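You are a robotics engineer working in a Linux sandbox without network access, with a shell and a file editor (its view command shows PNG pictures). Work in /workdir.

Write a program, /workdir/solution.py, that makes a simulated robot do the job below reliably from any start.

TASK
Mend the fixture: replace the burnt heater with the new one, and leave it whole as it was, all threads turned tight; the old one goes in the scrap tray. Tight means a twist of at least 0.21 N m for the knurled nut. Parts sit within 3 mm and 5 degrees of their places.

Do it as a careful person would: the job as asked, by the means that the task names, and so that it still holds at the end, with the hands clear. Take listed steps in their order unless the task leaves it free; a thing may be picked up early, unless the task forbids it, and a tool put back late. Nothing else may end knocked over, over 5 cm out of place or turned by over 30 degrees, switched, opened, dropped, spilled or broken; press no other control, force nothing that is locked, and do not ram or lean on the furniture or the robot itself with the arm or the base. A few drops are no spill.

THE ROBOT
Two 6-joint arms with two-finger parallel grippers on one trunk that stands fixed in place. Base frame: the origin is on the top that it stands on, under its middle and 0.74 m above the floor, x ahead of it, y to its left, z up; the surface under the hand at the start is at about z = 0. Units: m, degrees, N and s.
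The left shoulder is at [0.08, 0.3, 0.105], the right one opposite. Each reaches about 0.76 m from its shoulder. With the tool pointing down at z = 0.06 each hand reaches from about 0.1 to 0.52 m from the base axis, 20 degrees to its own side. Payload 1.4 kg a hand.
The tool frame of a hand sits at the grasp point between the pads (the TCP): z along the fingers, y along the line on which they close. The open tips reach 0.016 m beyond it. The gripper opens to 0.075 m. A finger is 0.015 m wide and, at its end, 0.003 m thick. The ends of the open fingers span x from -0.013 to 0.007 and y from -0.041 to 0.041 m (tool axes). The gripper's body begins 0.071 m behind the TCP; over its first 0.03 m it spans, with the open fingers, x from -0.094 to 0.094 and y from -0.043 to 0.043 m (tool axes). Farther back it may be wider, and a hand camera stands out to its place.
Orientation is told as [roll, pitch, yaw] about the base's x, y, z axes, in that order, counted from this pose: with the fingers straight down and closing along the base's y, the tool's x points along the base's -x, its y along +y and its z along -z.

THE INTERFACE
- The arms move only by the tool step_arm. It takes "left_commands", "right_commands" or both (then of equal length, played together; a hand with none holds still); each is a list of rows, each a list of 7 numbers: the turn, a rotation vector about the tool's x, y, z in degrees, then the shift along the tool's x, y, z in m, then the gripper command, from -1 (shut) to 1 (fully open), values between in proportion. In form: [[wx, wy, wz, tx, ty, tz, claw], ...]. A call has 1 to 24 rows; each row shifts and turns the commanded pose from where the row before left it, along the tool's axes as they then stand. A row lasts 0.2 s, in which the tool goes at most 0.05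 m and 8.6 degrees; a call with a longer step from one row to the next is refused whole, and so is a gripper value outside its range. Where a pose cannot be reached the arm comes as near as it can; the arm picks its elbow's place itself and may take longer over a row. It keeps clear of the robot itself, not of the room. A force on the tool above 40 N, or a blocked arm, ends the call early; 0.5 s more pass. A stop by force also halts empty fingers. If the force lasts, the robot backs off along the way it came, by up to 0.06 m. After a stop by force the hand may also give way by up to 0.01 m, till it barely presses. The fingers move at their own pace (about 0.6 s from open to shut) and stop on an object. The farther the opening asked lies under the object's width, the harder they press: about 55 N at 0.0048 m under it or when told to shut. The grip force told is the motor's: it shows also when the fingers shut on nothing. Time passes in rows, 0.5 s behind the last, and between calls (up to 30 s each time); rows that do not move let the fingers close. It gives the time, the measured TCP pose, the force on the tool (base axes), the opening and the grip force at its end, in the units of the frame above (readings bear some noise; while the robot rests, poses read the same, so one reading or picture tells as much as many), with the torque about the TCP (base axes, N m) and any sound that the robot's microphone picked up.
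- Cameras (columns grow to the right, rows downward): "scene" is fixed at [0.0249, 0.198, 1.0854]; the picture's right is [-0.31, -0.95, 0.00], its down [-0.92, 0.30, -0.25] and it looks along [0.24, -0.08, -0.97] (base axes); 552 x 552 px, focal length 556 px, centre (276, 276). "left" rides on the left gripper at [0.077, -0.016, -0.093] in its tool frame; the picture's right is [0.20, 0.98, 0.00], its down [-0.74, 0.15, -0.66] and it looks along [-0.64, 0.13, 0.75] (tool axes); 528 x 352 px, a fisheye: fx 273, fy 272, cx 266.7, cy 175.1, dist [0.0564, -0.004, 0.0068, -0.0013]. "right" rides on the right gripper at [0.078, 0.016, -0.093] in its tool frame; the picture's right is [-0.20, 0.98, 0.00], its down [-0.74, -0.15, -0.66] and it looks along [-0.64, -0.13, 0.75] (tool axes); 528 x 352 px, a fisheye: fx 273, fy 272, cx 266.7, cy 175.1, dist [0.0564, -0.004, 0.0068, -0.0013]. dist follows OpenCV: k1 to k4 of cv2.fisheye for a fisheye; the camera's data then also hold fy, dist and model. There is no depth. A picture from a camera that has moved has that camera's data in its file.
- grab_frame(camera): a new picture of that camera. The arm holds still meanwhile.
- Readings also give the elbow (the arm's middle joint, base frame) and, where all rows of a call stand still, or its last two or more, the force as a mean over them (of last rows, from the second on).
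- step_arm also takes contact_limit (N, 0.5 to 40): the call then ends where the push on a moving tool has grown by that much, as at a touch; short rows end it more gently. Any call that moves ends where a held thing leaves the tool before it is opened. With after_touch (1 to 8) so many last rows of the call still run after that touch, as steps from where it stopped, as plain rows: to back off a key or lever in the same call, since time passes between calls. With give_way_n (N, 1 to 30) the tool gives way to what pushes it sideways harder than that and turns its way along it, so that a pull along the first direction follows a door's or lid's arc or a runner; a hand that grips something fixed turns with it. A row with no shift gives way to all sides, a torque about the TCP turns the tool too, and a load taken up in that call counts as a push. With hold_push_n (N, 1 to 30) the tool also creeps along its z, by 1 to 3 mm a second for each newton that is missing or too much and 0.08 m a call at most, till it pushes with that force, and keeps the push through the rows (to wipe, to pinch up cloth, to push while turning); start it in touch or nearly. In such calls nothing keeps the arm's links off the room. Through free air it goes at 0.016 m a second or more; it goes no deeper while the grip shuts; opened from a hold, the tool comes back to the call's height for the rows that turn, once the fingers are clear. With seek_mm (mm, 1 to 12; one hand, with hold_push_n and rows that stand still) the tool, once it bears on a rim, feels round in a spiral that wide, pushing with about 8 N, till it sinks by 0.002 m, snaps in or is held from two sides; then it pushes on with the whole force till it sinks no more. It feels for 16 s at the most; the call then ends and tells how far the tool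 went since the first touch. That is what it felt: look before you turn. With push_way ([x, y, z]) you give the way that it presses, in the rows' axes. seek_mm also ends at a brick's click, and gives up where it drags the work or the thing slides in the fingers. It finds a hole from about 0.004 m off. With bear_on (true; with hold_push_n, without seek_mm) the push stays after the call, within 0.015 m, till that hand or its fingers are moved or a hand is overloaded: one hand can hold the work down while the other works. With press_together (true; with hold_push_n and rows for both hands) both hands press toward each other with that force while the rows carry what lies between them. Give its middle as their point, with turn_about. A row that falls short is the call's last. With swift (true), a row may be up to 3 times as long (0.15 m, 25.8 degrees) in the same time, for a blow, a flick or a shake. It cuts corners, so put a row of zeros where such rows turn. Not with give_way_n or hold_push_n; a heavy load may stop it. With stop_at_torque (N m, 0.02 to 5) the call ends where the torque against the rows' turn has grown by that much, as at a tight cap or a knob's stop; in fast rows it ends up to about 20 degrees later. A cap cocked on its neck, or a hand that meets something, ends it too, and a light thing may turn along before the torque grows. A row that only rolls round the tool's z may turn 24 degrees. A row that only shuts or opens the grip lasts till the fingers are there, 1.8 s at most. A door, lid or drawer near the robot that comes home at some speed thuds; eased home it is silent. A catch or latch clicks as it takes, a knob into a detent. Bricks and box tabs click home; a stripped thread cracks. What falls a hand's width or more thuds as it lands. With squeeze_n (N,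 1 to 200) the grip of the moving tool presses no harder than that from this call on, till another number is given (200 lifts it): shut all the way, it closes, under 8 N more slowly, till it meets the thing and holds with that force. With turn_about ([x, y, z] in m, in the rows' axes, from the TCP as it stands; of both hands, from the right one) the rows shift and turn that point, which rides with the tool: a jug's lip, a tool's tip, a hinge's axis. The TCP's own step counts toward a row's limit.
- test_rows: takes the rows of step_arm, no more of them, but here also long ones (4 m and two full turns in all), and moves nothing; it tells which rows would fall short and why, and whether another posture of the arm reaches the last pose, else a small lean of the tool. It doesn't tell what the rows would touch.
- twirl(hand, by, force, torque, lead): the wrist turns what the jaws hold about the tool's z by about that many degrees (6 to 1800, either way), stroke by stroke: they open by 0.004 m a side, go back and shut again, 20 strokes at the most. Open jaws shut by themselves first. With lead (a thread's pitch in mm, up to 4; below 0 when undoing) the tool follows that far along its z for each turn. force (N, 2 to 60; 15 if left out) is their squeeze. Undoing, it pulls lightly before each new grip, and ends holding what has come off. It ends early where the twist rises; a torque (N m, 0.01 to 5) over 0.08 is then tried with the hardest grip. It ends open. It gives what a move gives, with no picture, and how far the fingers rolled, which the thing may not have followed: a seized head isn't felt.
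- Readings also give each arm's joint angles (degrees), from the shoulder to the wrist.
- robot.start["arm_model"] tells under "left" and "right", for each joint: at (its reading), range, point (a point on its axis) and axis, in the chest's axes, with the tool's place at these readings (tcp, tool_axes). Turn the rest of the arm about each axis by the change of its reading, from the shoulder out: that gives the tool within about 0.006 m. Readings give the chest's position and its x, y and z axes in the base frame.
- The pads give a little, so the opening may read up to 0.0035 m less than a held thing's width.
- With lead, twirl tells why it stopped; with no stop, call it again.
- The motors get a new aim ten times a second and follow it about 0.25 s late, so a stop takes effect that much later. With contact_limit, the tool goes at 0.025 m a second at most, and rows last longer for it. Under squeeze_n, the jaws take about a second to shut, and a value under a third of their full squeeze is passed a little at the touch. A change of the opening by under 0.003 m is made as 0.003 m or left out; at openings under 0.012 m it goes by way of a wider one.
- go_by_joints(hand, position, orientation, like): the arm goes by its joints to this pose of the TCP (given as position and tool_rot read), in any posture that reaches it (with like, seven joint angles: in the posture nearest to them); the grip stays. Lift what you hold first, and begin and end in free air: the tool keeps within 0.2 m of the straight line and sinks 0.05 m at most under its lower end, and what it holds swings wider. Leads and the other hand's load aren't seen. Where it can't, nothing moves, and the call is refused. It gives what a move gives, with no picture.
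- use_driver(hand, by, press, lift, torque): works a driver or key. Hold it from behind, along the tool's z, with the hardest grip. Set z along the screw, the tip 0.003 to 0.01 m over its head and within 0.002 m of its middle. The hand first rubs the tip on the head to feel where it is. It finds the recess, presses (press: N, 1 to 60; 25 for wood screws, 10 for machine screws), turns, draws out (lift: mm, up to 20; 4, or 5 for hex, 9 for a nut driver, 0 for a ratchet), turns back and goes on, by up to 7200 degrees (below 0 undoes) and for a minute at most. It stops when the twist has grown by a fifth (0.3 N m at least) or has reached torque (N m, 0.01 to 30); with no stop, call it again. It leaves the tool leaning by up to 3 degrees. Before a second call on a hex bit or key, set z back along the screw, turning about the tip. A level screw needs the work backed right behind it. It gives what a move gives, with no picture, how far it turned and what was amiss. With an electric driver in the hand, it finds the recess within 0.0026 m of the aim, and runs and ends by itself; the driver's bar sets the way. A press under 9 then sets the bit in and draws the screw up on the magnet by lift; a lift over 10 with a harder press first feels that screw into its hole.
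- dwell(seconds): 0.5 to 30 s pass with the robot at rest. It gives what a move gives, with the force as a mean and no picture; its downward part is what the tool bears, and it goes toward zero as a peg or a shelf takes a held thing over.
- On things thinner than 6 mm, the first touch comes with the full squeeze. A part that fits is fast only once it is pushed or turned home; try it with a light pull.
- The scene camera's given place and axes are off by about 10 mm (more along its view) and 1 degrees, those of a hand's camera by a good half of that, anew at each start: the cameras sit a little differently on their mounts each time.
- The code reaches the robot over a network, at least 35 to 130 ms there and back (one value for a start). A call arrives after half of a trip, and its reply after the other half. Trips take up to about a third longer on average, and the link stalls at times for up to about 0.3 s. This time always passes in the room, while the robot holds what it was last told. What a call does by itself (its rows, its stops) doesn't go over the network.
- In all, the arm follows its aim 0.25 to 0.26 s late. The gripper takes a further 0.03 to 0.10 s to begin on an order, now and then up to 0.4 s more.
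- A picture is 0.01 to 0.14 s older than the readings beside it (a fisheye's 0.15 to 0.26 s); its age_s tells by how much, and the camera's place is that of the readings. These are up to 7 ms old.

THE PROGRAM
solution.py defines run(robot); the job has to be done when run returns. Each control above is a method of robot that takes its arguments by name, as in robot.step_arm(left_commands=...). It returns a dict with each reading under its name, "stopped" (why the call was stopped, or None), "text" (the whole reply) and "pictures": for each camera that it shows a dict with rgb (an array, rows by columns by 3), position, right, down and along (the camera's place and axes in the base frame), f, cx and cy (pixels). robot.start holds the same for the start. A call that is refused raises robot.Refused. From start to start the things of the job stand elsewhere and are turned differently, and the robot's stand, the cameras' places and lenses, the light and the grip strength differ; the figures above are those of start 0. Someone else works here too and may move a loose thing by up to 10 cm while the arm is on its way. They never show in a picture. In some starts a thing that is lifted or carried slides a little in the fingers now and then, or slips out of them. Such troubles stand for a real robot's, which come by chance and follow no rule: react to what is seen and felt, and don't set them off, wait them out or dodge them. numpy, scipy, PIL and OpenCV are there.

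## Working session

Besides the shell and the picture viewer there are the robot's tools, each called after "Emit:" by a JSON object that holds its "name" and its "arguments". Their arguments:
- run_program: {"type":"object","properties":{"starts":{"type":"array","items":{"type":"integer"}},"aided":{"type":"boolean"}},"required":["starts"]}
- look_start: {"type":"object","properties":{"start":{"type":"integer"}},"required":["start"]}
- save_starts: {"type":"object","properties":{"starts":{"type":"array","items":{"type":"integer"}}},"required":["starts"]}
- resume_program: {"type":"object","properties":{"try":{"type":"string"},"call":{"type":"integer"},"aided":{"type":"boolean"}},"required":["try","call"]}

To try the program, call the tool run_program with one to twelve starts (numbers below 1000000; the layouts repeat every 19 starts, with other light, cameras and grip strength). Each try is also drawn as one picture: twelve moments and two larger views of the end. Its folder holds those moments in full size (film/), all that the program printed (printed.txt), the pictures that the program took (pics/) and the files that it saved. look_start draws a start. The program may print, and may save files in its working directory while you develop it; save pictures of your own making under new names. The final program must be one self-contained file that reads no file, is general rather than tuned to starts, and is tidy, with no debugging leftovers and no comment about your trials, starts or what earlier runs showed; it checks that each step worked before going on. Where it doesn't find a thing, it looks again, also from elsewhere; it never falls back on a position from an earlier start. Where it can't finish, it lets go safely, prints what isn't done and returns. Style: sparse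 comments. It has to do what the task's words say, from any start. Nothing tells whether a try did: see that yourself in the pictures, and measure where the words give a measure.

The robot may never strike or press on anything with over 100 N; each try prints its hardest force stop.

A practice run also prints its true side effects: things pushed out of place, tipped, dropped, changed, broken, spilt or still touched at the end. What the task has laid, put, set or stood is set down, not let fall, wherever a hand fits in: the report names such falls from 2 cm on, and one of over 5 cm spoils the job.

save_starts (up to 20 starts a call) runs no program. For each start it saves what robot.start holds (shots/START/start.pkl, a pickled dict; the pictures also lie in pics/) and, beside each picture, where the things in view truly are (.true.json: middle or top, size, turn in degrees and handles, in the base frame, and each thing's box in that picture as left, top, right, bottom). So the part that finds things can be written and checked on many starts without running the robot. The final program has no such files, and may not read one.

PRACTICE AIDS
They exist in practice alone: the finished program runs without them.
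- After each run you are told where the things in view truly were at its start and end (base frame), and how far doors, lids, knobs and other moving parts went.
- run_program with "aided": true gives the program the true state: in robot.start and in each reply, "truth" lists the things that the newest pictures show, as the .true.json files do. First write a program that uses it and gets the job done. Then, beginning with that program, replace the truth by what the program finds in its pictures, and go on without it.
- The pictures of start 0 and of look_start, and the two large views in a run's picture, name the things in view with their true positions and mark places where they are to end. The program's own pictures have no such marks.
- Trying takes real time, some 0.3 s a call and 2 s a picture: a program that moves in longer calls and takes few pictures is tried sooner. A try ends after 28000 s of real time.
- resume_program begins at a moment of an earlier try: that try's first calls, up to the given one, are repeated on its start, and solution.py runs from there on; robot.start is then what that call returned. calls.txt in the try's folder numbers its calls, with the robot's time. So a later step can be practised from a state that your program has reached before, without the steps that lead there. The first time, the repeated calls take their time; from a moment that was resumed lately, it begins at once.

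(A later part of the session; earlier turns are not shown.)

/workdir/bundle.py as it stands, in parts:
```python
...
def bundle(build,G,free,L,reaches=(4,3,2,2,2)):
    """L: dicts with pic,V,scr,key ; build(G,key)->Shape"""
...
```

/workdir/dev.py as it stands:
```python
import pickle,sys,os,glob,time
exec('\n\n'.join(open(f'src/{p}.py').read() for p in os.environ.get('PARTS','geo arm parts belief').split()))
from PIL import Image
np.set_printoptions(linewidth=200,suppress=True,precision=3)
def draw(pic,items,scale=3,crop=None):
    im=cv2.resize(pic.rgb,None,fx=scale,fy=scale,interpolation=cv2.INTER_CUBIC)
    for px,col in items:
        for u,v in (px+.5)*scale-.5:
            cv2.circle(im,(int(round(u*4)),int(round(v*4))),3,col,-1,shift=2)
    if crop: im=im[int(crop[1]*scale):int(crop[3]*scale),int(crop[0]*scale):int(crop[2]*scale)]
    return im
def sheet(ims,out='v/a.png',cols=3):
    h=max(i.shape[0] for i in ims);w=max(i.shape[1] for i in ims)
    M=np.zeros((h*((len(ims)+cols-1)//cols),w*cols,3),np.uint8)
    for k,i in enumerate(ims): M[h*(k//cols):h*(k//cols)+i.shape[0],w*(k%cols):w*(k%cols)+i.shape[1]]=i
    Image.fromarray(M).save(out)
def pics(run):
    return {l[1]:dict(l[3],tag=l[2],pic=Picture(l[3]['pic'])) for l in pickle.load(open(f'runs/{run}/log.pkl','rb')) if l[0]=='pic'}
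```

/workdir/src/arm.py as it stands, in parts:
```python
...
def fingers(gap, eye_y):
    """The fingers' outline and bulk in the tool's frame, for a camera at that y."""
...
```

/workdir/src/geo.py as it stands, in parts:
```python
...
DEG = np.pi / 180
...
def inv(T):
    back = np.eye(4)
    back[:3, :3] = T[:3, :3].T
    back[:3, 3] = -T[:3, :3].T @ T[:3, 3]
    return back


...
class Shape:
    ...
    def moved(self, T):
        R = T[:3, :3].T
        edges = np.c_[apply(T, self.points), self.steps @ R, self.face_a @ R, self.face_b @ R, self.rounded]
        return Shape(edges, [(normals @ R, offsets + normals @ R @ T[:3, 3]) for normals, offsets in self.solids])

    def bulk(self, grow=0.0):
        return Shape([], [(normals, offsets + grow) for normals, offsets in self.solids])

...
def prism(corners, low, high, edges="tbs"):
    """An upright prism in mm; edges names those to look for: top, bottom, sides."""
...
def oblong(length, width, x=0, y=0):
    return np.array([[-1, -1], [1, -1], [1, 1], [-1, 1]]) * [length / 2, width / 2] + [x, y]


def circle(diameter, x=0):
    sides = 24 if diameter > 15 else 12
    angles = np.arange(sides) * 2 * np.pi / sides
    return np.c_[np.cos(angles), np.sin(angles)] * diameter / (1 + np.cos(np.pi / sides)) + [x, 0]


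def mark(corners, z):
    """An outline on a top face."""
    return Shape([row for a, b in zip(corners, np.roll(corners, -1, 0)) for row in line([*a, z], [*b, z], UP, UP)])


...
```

View /workdir/v/a.png

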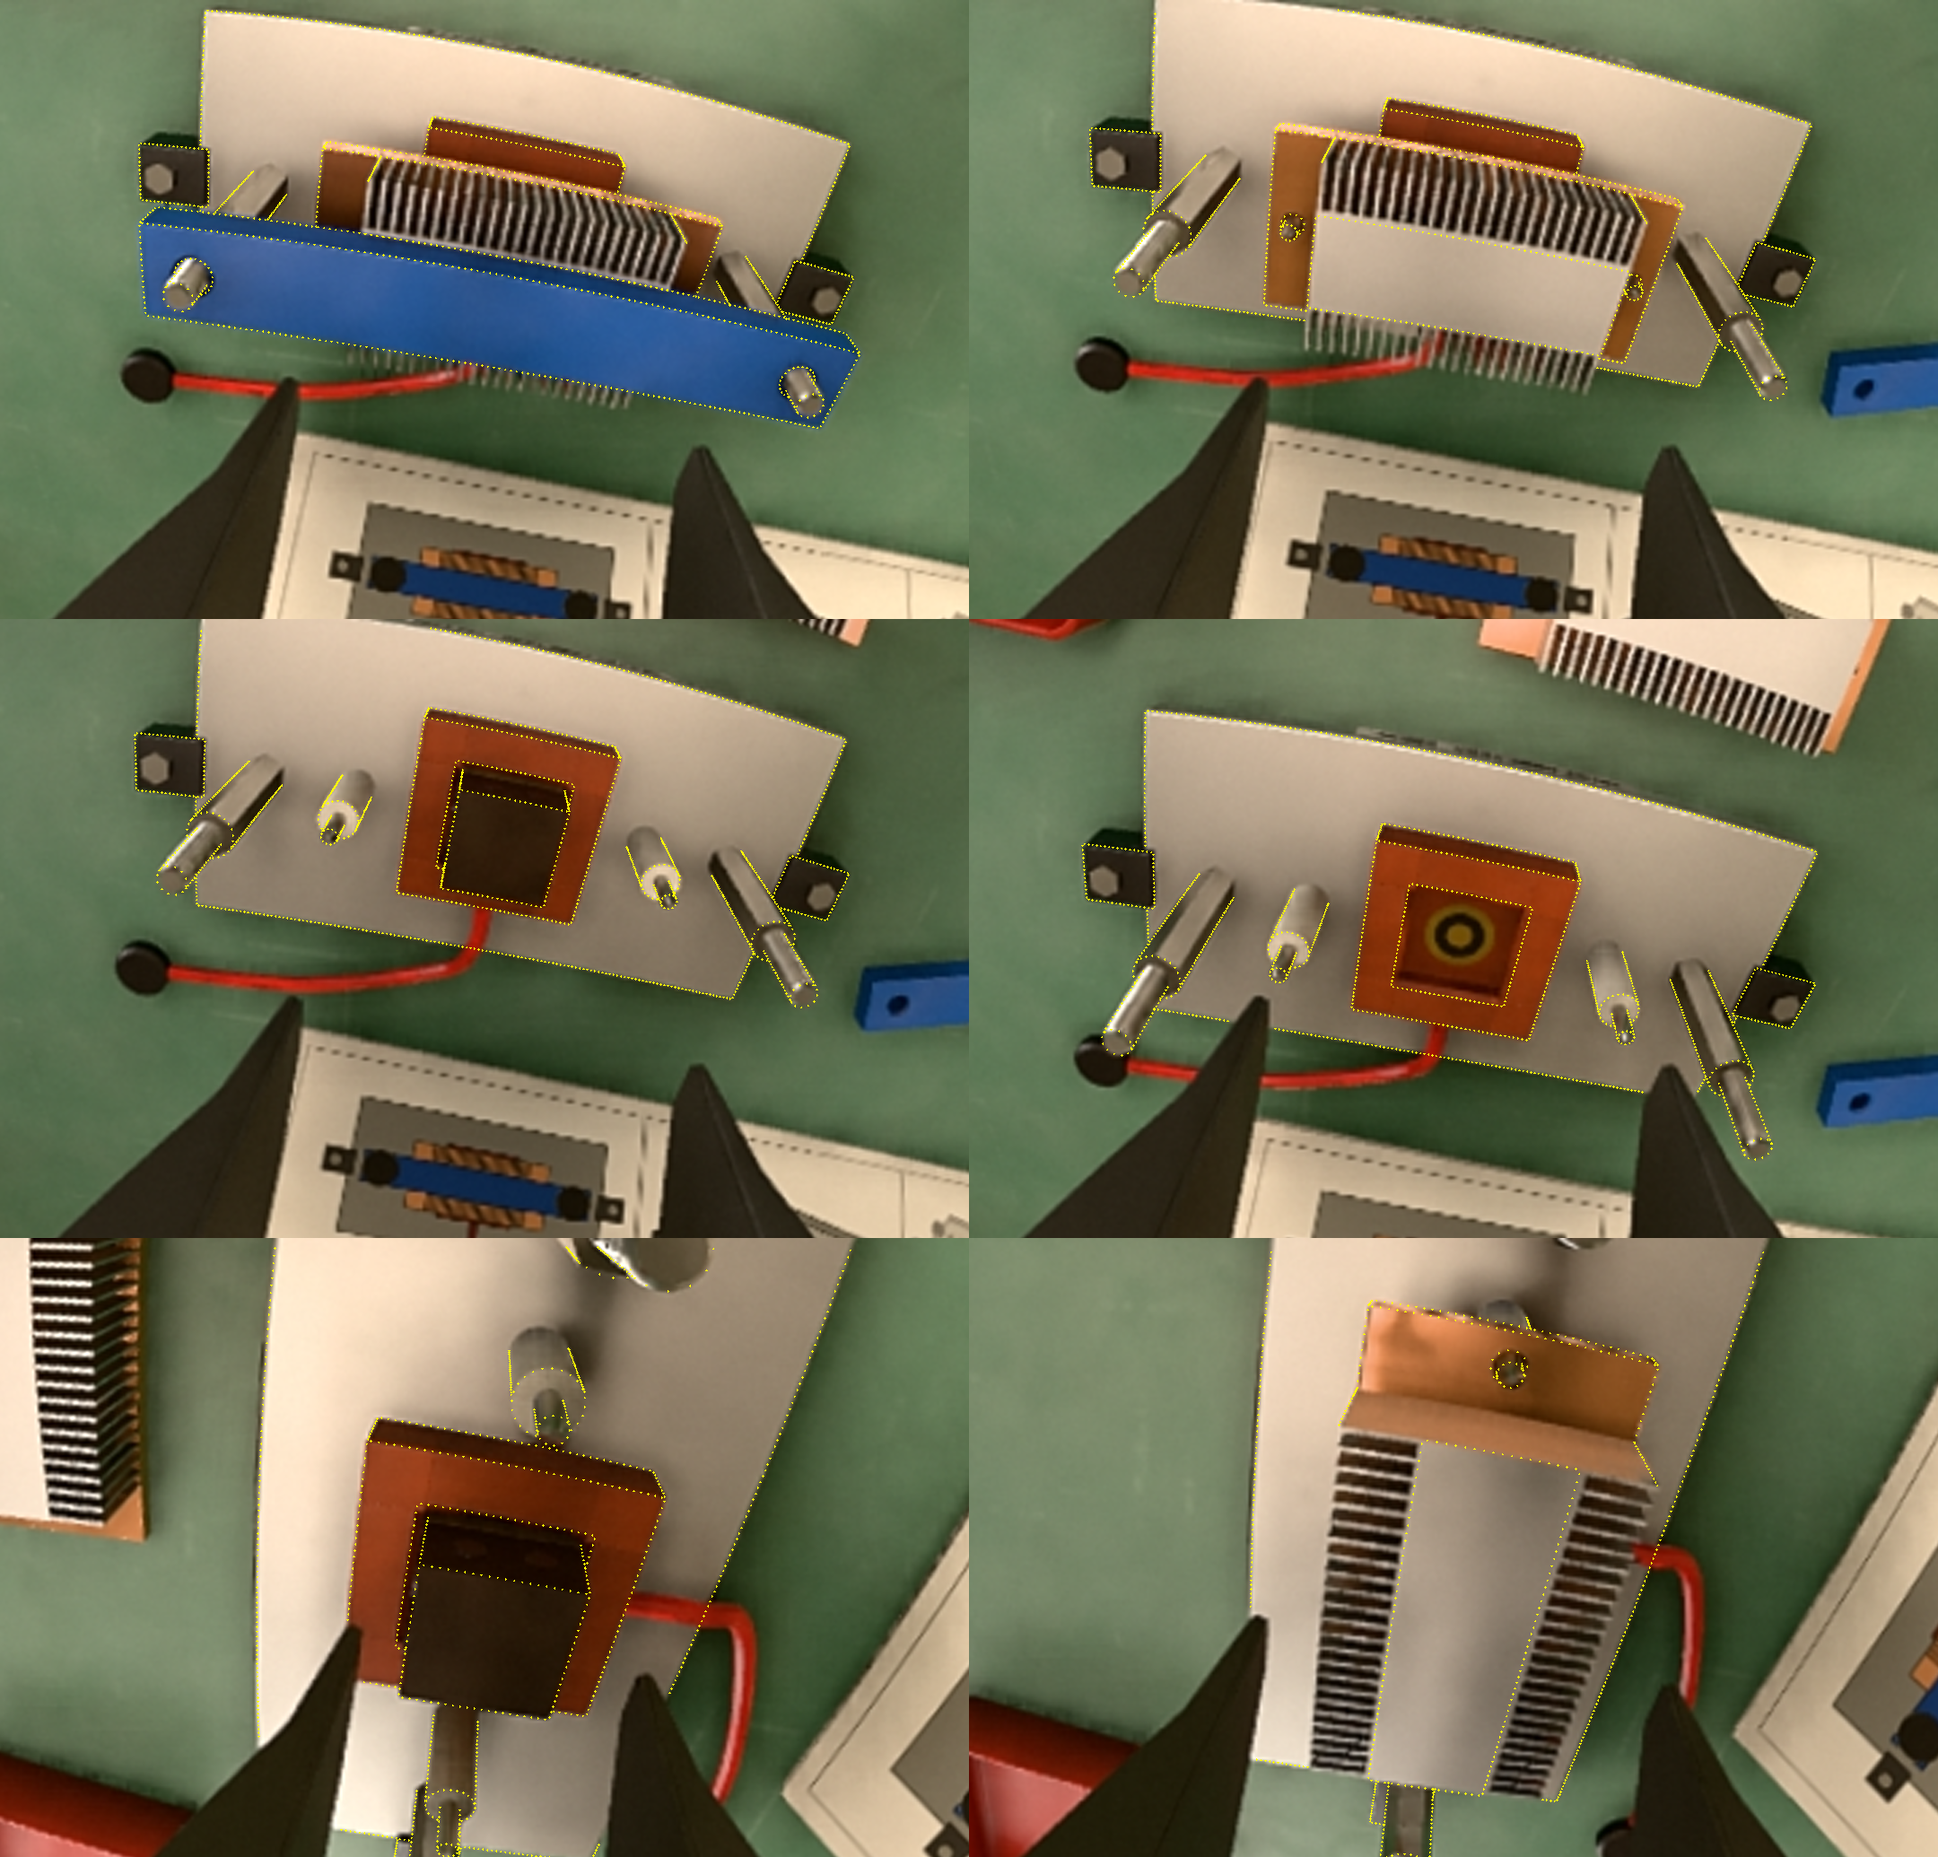

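```bash
cd /workdir
cat > fit3.py <<'E'
from bundle import *
G=dict(post=14.1,bx=117.2,bd=10.1,bz=20.1,cx=112.8,cl=24.8,cw=20.3,ch=15.3,pz=67.6)
def hexa(d,x,ph): a=np.arange(6)*np.pi/3+ph*DEG;return np.c_[np.cos(a),np.sin(a)]*d/2+[x,0]
def build(G,key):
    g=type('g',(),G)
    S=prism(oblong(209.3,109.1),0,11.6,'t')+prism(oblong(60,60),11.6,25.9)+mark(oblong(36.9,36.9),25.9)
    for s in(-1,1):
        x=80*s
        S+=prism(hexa(g.post,x,PH),11.6,g.pz,'st')+prism(circle(7.7,x),67.6,95.7,'st')+prism(circle(12,49*s),11.6,44.2,'st')+prism(circle(4.7,49*s),44.2,57.5,'st')+prism(oblong(g.cl,g.cw,g.cx*s),0,g.ch,'t')+prism(hexa(g.bd,g.bx*s,PH2),15,g.bz,'t')
    if 'old' in key: S+=prism(oblong(31.8,31.8),18,46,'ts')
    return S
P=pics('009_start0')
for PH,PH2 in((0,0),(30,30)):
  L={k:dict(l,V=l['view'],key=tuple(l['seated']),scr=fingers(l['gap'],l['mount'][1,3]).bulk(.001).moved(inv(l['mount']))) for k,l in P.items() if not l['held'] and k>=298 and k not in(345,347,349)}
  bundle(build,G,list(G),list(L.values()),(4,3,2,2))
E
python3 fit3.py | grep -v sd; python3 - <<'E'
from dev import *
P=pics('009_start0')
sheet([draw(P[188]['pic'],[],6,(220,20,300,160)),draw(P[361]['pic'],[],6,(100,70,200,180)),draw(P[345]['pic'],[],6,(250,220,330,300)),draw(P[345]['pic'],[],2,(180,0,420,250))],cols=4)
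E
```

```text
0.618 {'post': 14.54, 'bx': 116.07, 'bd': 11.23, 'bz': 19.93, 'cx': 112.83, 'cl': 24.53, 'cw': 20.25, 'ch': 15.44, 'pz': 68.35}
0.633 {'post': 14.54, 'bx': 116.03, 'bd': 11.13, 'bz': 20.05, 'cx': 112.85, 'cl': 24.54, 'cw': 20.28, 'ch': 15.39, 'pz': 68.01}
0.635 {'post': 14.6, 'bx': 116.03, 'bd': 11.13, 'bz': 20.04, 'cx': 112.85, 'cl': 24.56, 'cw': 20.28, 'ch': 15.39, 'pz': 67.74}
0.635 {'post': 14.61, 'bx': 116.03, 'bd': 11.13, 'bz': 20.04, 'cx': 112.85, 'cl': 24.56, 'cw': 20.27, 'ch': 15.39, 'pz': 67.68}
0.653 {'post': 13.93, 'bx': 115.97, 'bd': 11.05, 'bz': 20.04, 'cx': 112.8, 'cl': 24.54, 'cw': 20.23, 'ch': 15.44, 'pz': 67.45}
0.672 {'post': 13.92, 'bx': 115.99, 'bd': 11.04, 'bz': 20.04, 'cx': 112.82, 'cl': 24.55, 'cw': 20.27, 'ch': 15.4, 'pz': 67.46}
0.672 {'post': 13.92, 'bx': 115.99, 'bd': 11.04, 'bz': 20.03, 'cx': 112.82, 'cl': 24.56, 'cw': 20.27, 'ch': 15.39, 'pz': 67.45}
0.672 {'post': 13.92, 'bx': 115.99, 'bd': 11.04, 'bz': 20.03, 'cx': 112.82, 'cl': 24.55, 'cw': 20.28, 'ch': 15.39, 'pz': 67.45}
```

View /workdir/v/a.png

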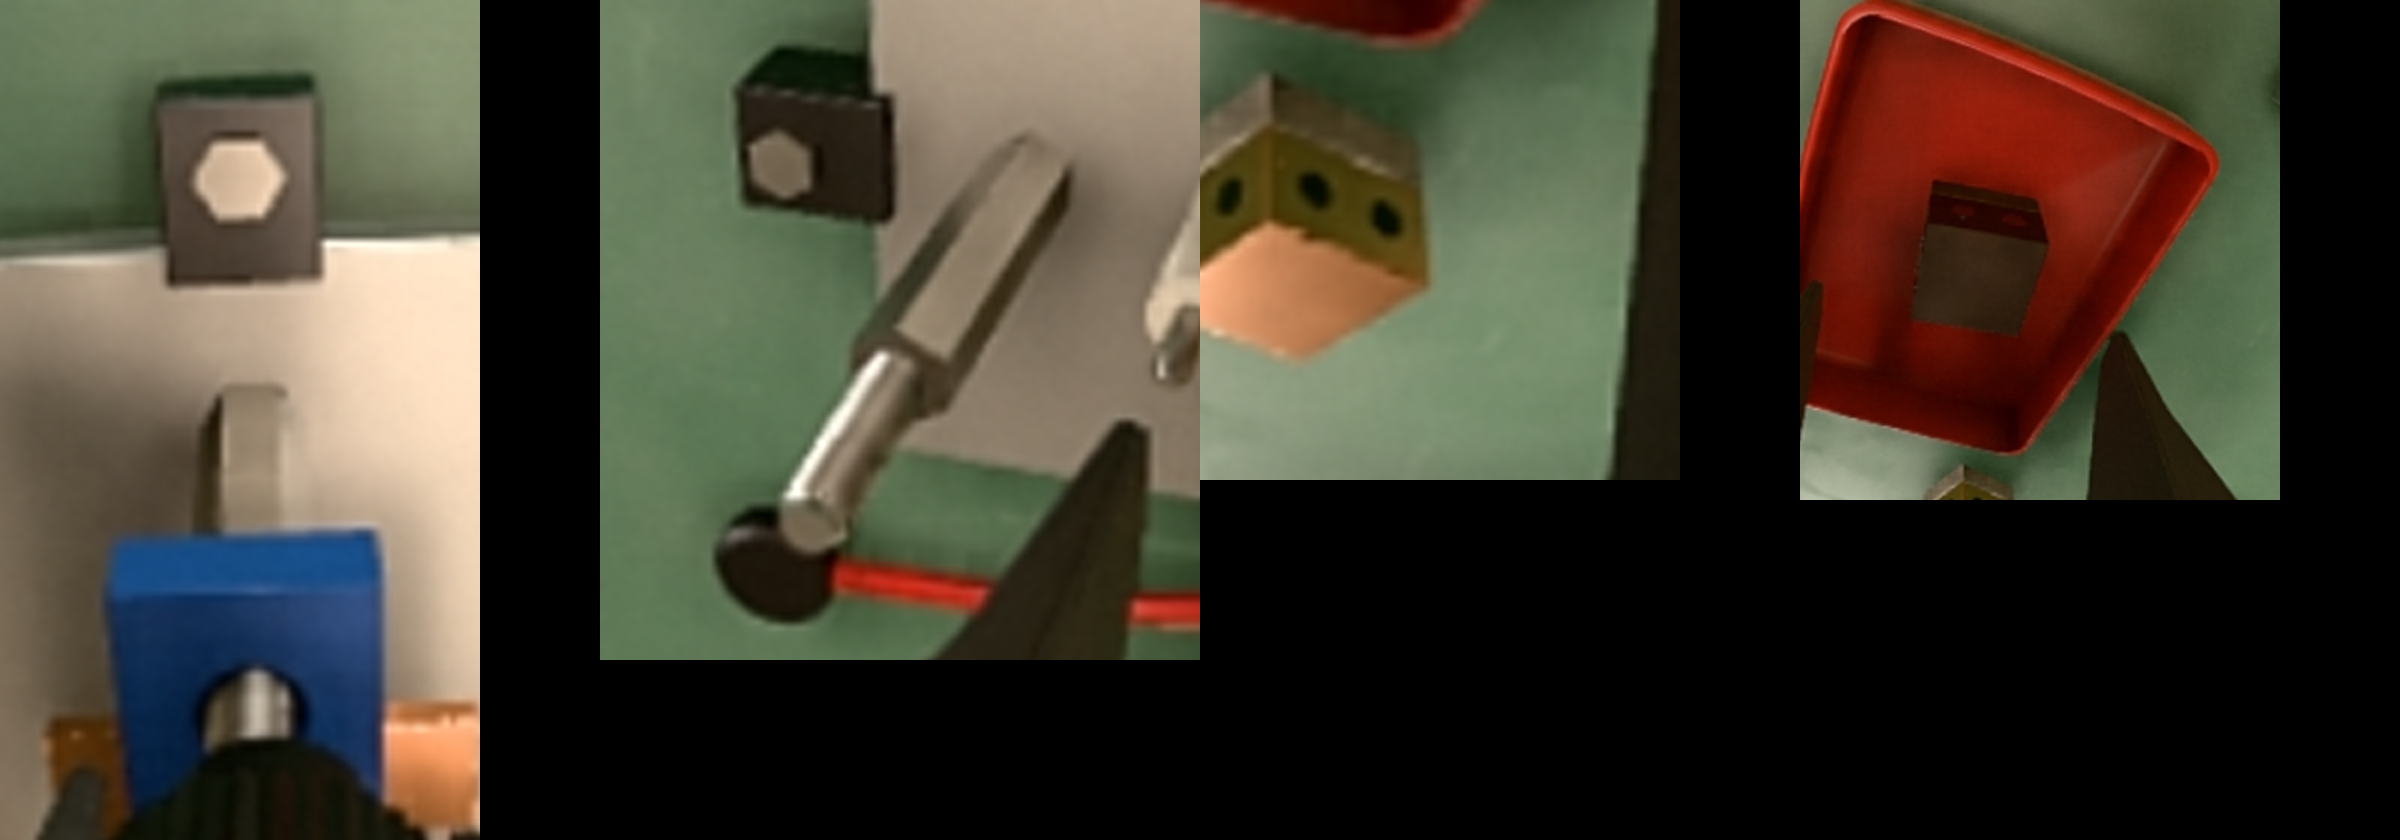

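```bash
cd /workdir && ls -la && cat src/geo.py
```

```text
total 172
drwxr-xr-x  9 agent agent  4096 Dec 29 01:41 .
drwxr-xr-x 22 root  root   4096 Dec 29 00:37 ..
-rw-r--r--  1 agent agent  1039 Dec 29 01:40 G.pkl
-rw-r--r--  1 agent agent   851 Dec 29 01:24 ana1.py
-rw-r--r--  1 agent agent   192 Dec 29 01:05 build.py
-rw-r--r--  1 agent agent  2051 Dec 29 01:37 bundle.py
-rw-r--r--  1 agent agent  1045 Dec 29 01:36 dev.py
-rw-r--r--  1 agent agent   864 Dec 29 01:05 devtop.py
-rw-r--r--  1 agent agent  4786 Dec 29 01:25 exp1.py
-rw-r--r--  1 agent agent  1176 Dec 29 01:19 exp2.py
-rw-r--r--  1 agent agent  1314 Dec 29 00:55 fing.pkl
-rw-r--r--  1 agent agent  1555 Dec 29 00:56 fing2.pkl
-rw-r--r--  1 agent agent  1804 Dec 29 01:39 fit2.py
-rw-r--r--  1 agent agent   998 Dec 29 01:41 fit3.py
-rw-r--r--  1 agent agent  1438 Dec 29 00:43 kin.py
-rw-r--r--  1 agent agent   637 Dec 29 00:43 mont.py
drwxr-xr-x  2 agent agent  4096 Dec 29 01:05 old
drwxr-xr-x  2 agent agent  4096 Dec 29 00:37 pics
drwxr-xr-x 15 agent agent  4096 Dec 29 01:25 runs
drwxr-xr-x 21 agent agent  4096 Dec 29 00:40 shots
-rw-r--r--  1 agent agent 34228 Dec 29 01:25 solution.py
drwxr-xr-x  2 agent agent  4096 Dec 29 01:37 src
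drwxr-xr-x  3 agent agent  4096 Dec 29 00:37 start0
-rw-r--r--  1 agent agent   495 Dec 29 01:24 t.py
drwxr-xr-x  2 agent agent  4096 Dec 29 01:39 v
-rw-r--r--  1 agent agent 14202 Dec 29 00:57 views.pkl
-rw-r--r--  1 agent agent 14202 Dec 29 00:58 views2.pkl
import itertools

import cv2
import numpy as np
from scipy.spatial import ConvexHull
from scipy.spatial.transform import Rotation

MM = 0.001
DEG = np.pi / 180
UP = np.array([0.0, 0.0, 1.0])
FLIP = np.diag([-1.0, 1.0, -1.0, 1.0])
norm = np.linalg.norm


class Trouble(Exception):
    pass


# Geometry


def turn(vector):
    return cv2.Rodrigues(np.asarray(vector, float))[0]


def turn_of(matrix):
    return Rotation.from_matrix(matrix[:3, :3]).as_rotvec()


def pose(place=(0, 0, 0), axes=None, yaw=0.0):
    T = np.eye(4)
    T[:3, :3] = turn(UP * yaw) if axes is None else Rotation.from_matrix(axes).as_matrix()
    T[:3, 3] = place
    return T


def inv(T):
    back = np.eye(4)
    back[:3, :3] = T[:3, :3].T
    back[:3, 3] = -T[:3, :3].T @ T[:3, 3]
    return back


def apply(T, points):
    return np.asarray(points, float) @ T[:3, :3].T + T[:3, 3]


def nudge(change):
    T = np.eye(4)
    T[:3, :3] = turn(change[3:])
    T[:3, 3] = change[:3]
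    return T


def nudge_of(T):
    return np.r_[T[:3, 3], turn_of(T)]


def raised(T, height):
    return pose(UP * height) @ T


def at_height(T, z):
    return raised(T, z - T[2, 3])


def yaw_of(T):
    return np.arctan2(-T[0, 1], T[1, 1])


def wrap(angle, period=2 * np.pi):
    return (angle + period / 2) % period - period / 2


def spread(shift, tilt):
    return np.diag(np.r_[np.ones(3) * shift * MM, np.ones(3) * tilt * DEG] ** 2)


def lattice(*axes):
    return np.stack(np.meshgrid(*axes, indexing="ij"), -1).reshape(-1, len(axes))


class Shape:
    """Edge points, with the faces that meet there, and the convex solids that can hide them."""

    def __init__(self, edges=(), solids=()):
        self.edges = np.array(edges, float).reshape(-1, 13)
        self.points, self.steps, self.face_a, self.face_b = np.split(self.edges[:, :12], 4, 1)
        self.rounded = self.edges[:, 12] > 0
        self.solids = list(solids)

    def __add__(self, other):
        return Shape(np.r_[self.edges, other.edges], self.solids + other.solids)

    def moved(self, T):
        R = T[:3, :3].T
        edges = np.c_[apply(T, self.points), self.steps @ R, self.face_a @ R, self.face_b @ R, self.rounded]
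        return Shape(edges, [(normals @ R, offsets + normals @ R @ T[:3, 3]) for normals, offsets in self.solids])

    def bulk(self, grow=0.0):
        return Shape([], [(normals, offsets + grow) for normals, offsets in self.solids])

    def depth(self, view, rays):
        """How far along each ray from the camera the shape begins; view is its pose in the camera's frame."""
        origin, local = inv(view)[:3, 3], rays @ view[:3, :3]
        nearest = np.full(len(rays), np.inf)
        for normals, offsets in self.solids:
            along = normals @ local.T
            t = (offsets - 0.2 * MM - normals @ origin)[:, None] / np.where(np.abs(along) < 1e-12, 1e-12, along)
            enter = np.where(along < 0, t, 0).max(0)
            leave = np.where(along >= 0, t, np.inf).min(0)
            nearest = np.minimum(nearest, np.where(enter < leave, enter, np.inf))
        return nearest

    def showing(self, picture, view, screen):
        """Indices of the edge points that show; screen holds what else may hide them, in the camera's frame."""
        sight = inv(view)[:3, 3] - self.points
        a, b = (sight * self.face_a).sum(1) > 0, (sight * self.face_b).sum(1) > 0
        points = apply(view, self.points)
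        index = np.flatnonzero(np.where(self.rounded, a != b, a | b) & (points[:, 2] > 0.01) & picture.inside(picture.project(points)))
        index = index[self.depth(view, points[index]) > 1]
        return index[screen.depth(np.eye(4), points[index]) > 1]


def line(a, b, face_a, face_b, rounded=False):
    a, b = np.array(a) * MM, np.array(b) * MM
    n = max(1, round(norm(b - a) / (1.5 * MM)))
    return [np.r_[a + (b - a) * (i + 0.5) / n, (b - a) / n, face_a, face_b, rounded] for i in range(n)]


def prism(corners, low, high, edges="tbs"):
    """An upright prism in mm; edges names those to look for: top, bottom, sides."""
    corners = np.asarray(corners, float)
    sides = np.roll(corners, -1, 0) - corners
    out = np.c_[sides[:, 1], -sides[:, 0], np.zeros(len(sides))] / norm(sides, axis=1)[:, None]
    rows = []
    for i, (a, b) in enumerate(zip(corners, corners + sides)):
        if "t" in edges:
            rows += line([*a, high], [*b, high], UP, out[i])
        if "b" in edges:
            rows += line([*a, low], [*b, low], -UP, out[i])
        if "s" in edges:
            rows += line([*a, low], [*a, high], out[i - 1], out[i], len(corners) > 4)
    return Shape(rows, [(np.r_[out, [UP, -UP]], np.r_[(out[:, :2] * corners).sum(1), high, -low] * MM)])


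def oblong(length, width, x=0, y=0):
    return np.array([[-1, -1], [1, -1], [1, 1], [-1, 1]]) * [length / 2, width / 2] + [x, y]


def circle(diameter, x=0):
    sides = 24 if diameter > 15 else 12
    angles = np.arange(sides) * 2 * np.pi / sides
    return np.c_[np.cos(angles), np.sin(angles)] * diameter / (1 + np.cos(np.pi / sides)) + [x, 0]


def mark(corners, z):
    """An outline on a top face."""
    return Shape([row for a, b in zip(corners, np.roll(corners, -1, 0)) for row in line([*a, z], [*b, z], UP, UP)])


def hull(corners):
    planes = np.unique(ConvexHull(np.array(corners) * MM).equations.round(7), axis=0)
    return Shape([], [(planes[:, :3], -planes[:, 3])])


# Pictures


class Picture:
    def __init__(self, data):
        self.rgb = data["rgb"]
        self.pose = pose(data["position"], np.c_[data["right"], data["down"], data["along"]])
        self.focal = np.array([data["f"], data.get("fy", data["f"])])
        self.centre = np.array([data["cx"], data["cy"]]) - 0.5
        self.dist = data["dist"] if data.get("model") == "fisheye" else None
        self.size = np.array(self.rgb.shape[1::-1])
        self.soft = cv2.GaussianBlur(self.rgb.astype(np.float32), (0, 0), 0.5)
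        self.slope = [cv2.Scharr(self.soft, -1, *d) / 32 for d in ((1, 0), (0, 1))]
        self.level = cv2.GaussianBlur(self.soft.mean(2), (0, 0), 2) + 30
        self.fields = {}

    def bend(self, angle):
        a, k = angle * angle, self.dist
        return angle * (1 + a * (k[0] + a * (k[1] + a * (k[2] + a * k[3]))))

    def project(self, points):
        xy, z = points[..., :2], points[..., 2:]
        if self.dist is None:
            return xy / np.maximum(z, 1e-3) * self.focal + self.centre
        r = np.hypot(xy[..., :1], xy[..., 1:]) + 1e-12
        return xy / r * self.bend(np.minimum(np.arctan2(r, z), 1.6)) * self.focal + self.centre

    def inside(self, pixels, margin=3):
        return ((pixels > margin) & (pixels < self.size - 1 - margin)).all(-1)

    def nearest(self, pixels):
        at = np.clip(np.rint(pixels), 0, self.size - 1).astype(int)
        return at[..., 1], at[..., 0]

    def sample(self, image, pixels):
        p = pixels.astype(np.float32)
        return cv2.remap(image, p[..., 0], p[..., 1], cv2.INTER_LINEAR, borderMode=cv2.BORDER_REPLICATE)

    def outline(self, points, steps):
        """Pixels, normals and weights of edge points given in the camera's frame."""
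        pixels = self.project(points)
        way = self.project(points + steps) - pixels
        length = np.hypot(way[..., 0], way[..., 1]) + 1e-9
        return pixels, way[..., ::-1] * [1, -1] / length[..., None], np.minimum(length, 4) / 4

    def field(self, reach):
        """Edge strength for eight directions, smeared over some pixels."""
        if reach not in self.fields:
            gx, gy = self.slope
            xx, xy, yy = (cv2.GaussianBlur((a * b).sum(2), (0, 0), 0.8) for a, b in ((gx, gx), (gx, gy), (gy, gy)))
            angle = 0.5 * np.arctan2(2 * xy, xx - yy)
            contrast = np.maximum(np.hypot(xx - yy, 2 * xy) ** 0.5 - 1.5, 0) / self.level
            strength = contrast**2 / (contrast**2 + 0.08**2)
            disc = cv2.getStructuringElement(cv2.MORPH_ELLIPSE, (reach // 2 * 2 + 1,) * 2)
            layers = [cv2.dilate(strength * np.cos(angle - k * np.pi / 8) ** 16, disc) for k in range(8)]
            layers = np.array([cv2.GaussianBlur(layer, (0, 0), reach / 2.5) for layer in layers])
            self.fields[reach] = layers - 0.6 * layers.mean(0)
        return self.fields[reach]

    def support(self, points, steps, reach):
        """How well each of many sets of edge points lies on edges."""
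        pixels, normals, _ = self.outline(points, steps)
        way = np.rint(np.arctan2(normals[..., 1], normals[..., 0]) * 8 / np.pi).astype(int) % 8
        return np.where(self.inside(pixels), self.field(reach)[(way, *self.nearest(pixels))], 0.1).mean(-1)

    def edges_near(self, pixels, normals, reach):
        """Offsets and strengths (0 to 1) of the best few edges across each point."""
        spots = pixels[:, None] + np.arange(-reach - 1, reach + 2)[:, None] * normals[:, None]
        gx, gy = (self.sample(g, spots) for g in self.slope)
        nx, ny = normals[:, 0, None, None], normals[:, 1, None, None]
        across = norm(gx * nx + gy * ny, axis=2)
        along = norm(gx * ny - gy * nx, axis=2)
        a, b, c = across[:, :-2], across[:, 1:-1], across[:, 2:]
        contrast = (np.maximum(across - 1.5 * along - 1, 0) / self.sample(self.level, spots))[:, 1:-1]
        strength = np.where((b >= a) & (b > c) & self.inside(spots[:, 1:-1], 1), contrast**2 / (contrast**2 + 0.07**2), 0)
        offsets = np.arange(-reach, reach + 1) + np.clip((a - c) / np.minimum(2 * (a + c - 2 * b), -1e-6), -0.5, 0.5)
        best = np.argsort(-strength, 1)[:, :5]
        return np.take_along_axis(offsets, best, 1), np.take_along_axis(strength, best, 1)


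class Fit:
    """A shape's edges fitted to one or more pictures, each given as (picture, shape, screen).

    guess is the expected pose in the camera's frame, slack its covariance as a nudge.
    """

    def __init__(self, sights, guess, slack, view, reaches):
        self.view, self.found, self.length, self.info = view, 0.0, 0.0, np.zeros((6, 6))
        prior = np.linalg.inv(slack)
        for reach in reaches:
            parts = [part for part in (self.measure(*sight, reach) for sight in sights) if part]
            if not parts:
                return
            J, offsets, strength, weight = map(np.concatenate, zip(*parts))
            off = nudge_of(inv(guess) @ self.view)
            change = np.zeros(6)
            for width in np.geomspace(reach / 2, max(0.6, reach / 6), 6):
                match = strength * np.exp(-0.5 * ((offsets - (J @ change)[:, None]) / width) ** 2)
                share = match / (match.sum(1, keepdims=True) + 0.15) * weight[:, None] / (3 * width**2)
                info = J.T @ (J * share.sum(1)[:, None])
                change = np.linalg.solve(info + prior, J.T @ (share * offsets).sum(1) - prior @ off)
            self.view = self.view @ nudge(change)
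        found = (strength * np.exp(-0.5 * (offsets - (J @ change)[:, None]) ** 2)).max(1)
        self.length, self.found, self.info = weight.sum(), found @ weight / weight.sum(), info

    def measure(self, picture, shape, screen, reach):
        index = shape.showing(picture, self.view, screen)
        if len(index) < 8:
            return None
        axes, local = self.view[:3, :3].T, shape.points[index]
        points = apply(self.view, local)
        pixels, normals, weight = picture.outline(points, shape.steps[index] @ axes)
        pull = np.stack([((picture.project(points + 1e-5 * axis) - pixels) * normals).sum(1) for axis in axes], 1) / 1e-5
        return np.c_[pull, np.cross(local, pull)], *picture.edges_near(pixels, normals, reach), weight


def match(sights, guess, slack):
    """The best fit among poses drawn from the slack, narrowing down in rounds."""
    random = np.random.default_rng(0)
    sets = []
    for picture, shape, screen in sights:
        index = shape.showing(picture, guess, screen)
        if len(index) >= 8:
            index = random.permutation(index)[: 160 // len(sights)]
            sets.append((picture, shape.points[index], shape.steps[index]))
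    fits = [Fit(sights, guess, slack, guess, (4, 3, 2))]
    if not sets:
        return fits[0]
    root = np.linalg.cholesky(slack)
    picture, points, _ = sets[0]
    moved = [picture.project(apply(guess @ nudge(change), points)) - picture.project(apply(guess, points)) for change in root.T]
    stray = np.sqrt(np.square(moved).sum(0).mean())
    draws = random.normal(size=(int(np.clip(6 * stray**2, 200, 4000)), 6)) * 1.2
    for reach in (r for r in (9, 5, 3) if r < 2 * stray):
        changes = draws @ root.T
        axes = (guess[:3, :3] @ Rotation.from_rotvec(changes[:, 3:]).as_matrix()).transpose(0, 2, 1)
        places = apply(guess, changes[:, None, :3])
        score = np.mean([p.support(points @ axes + places, steps @ axes, reach) for p, points, steps in sets], 0)
        best = draws[np.argsort(0.002 * (draws**2).sum(1) - score)[:12]]
        fits.append(Fit(sights, guess, slack, guess @ nudge(root @ best[0]), (reach, 3, 2)))
        draws = np.r_[best, np.repeat(best, 50, 0) + random.normal(size=(600, 6)) * min(0.6, 0.6 * reach / stray)]
    return max(fits, key=lambda fit: fit.found * fit.length**0.5)
```

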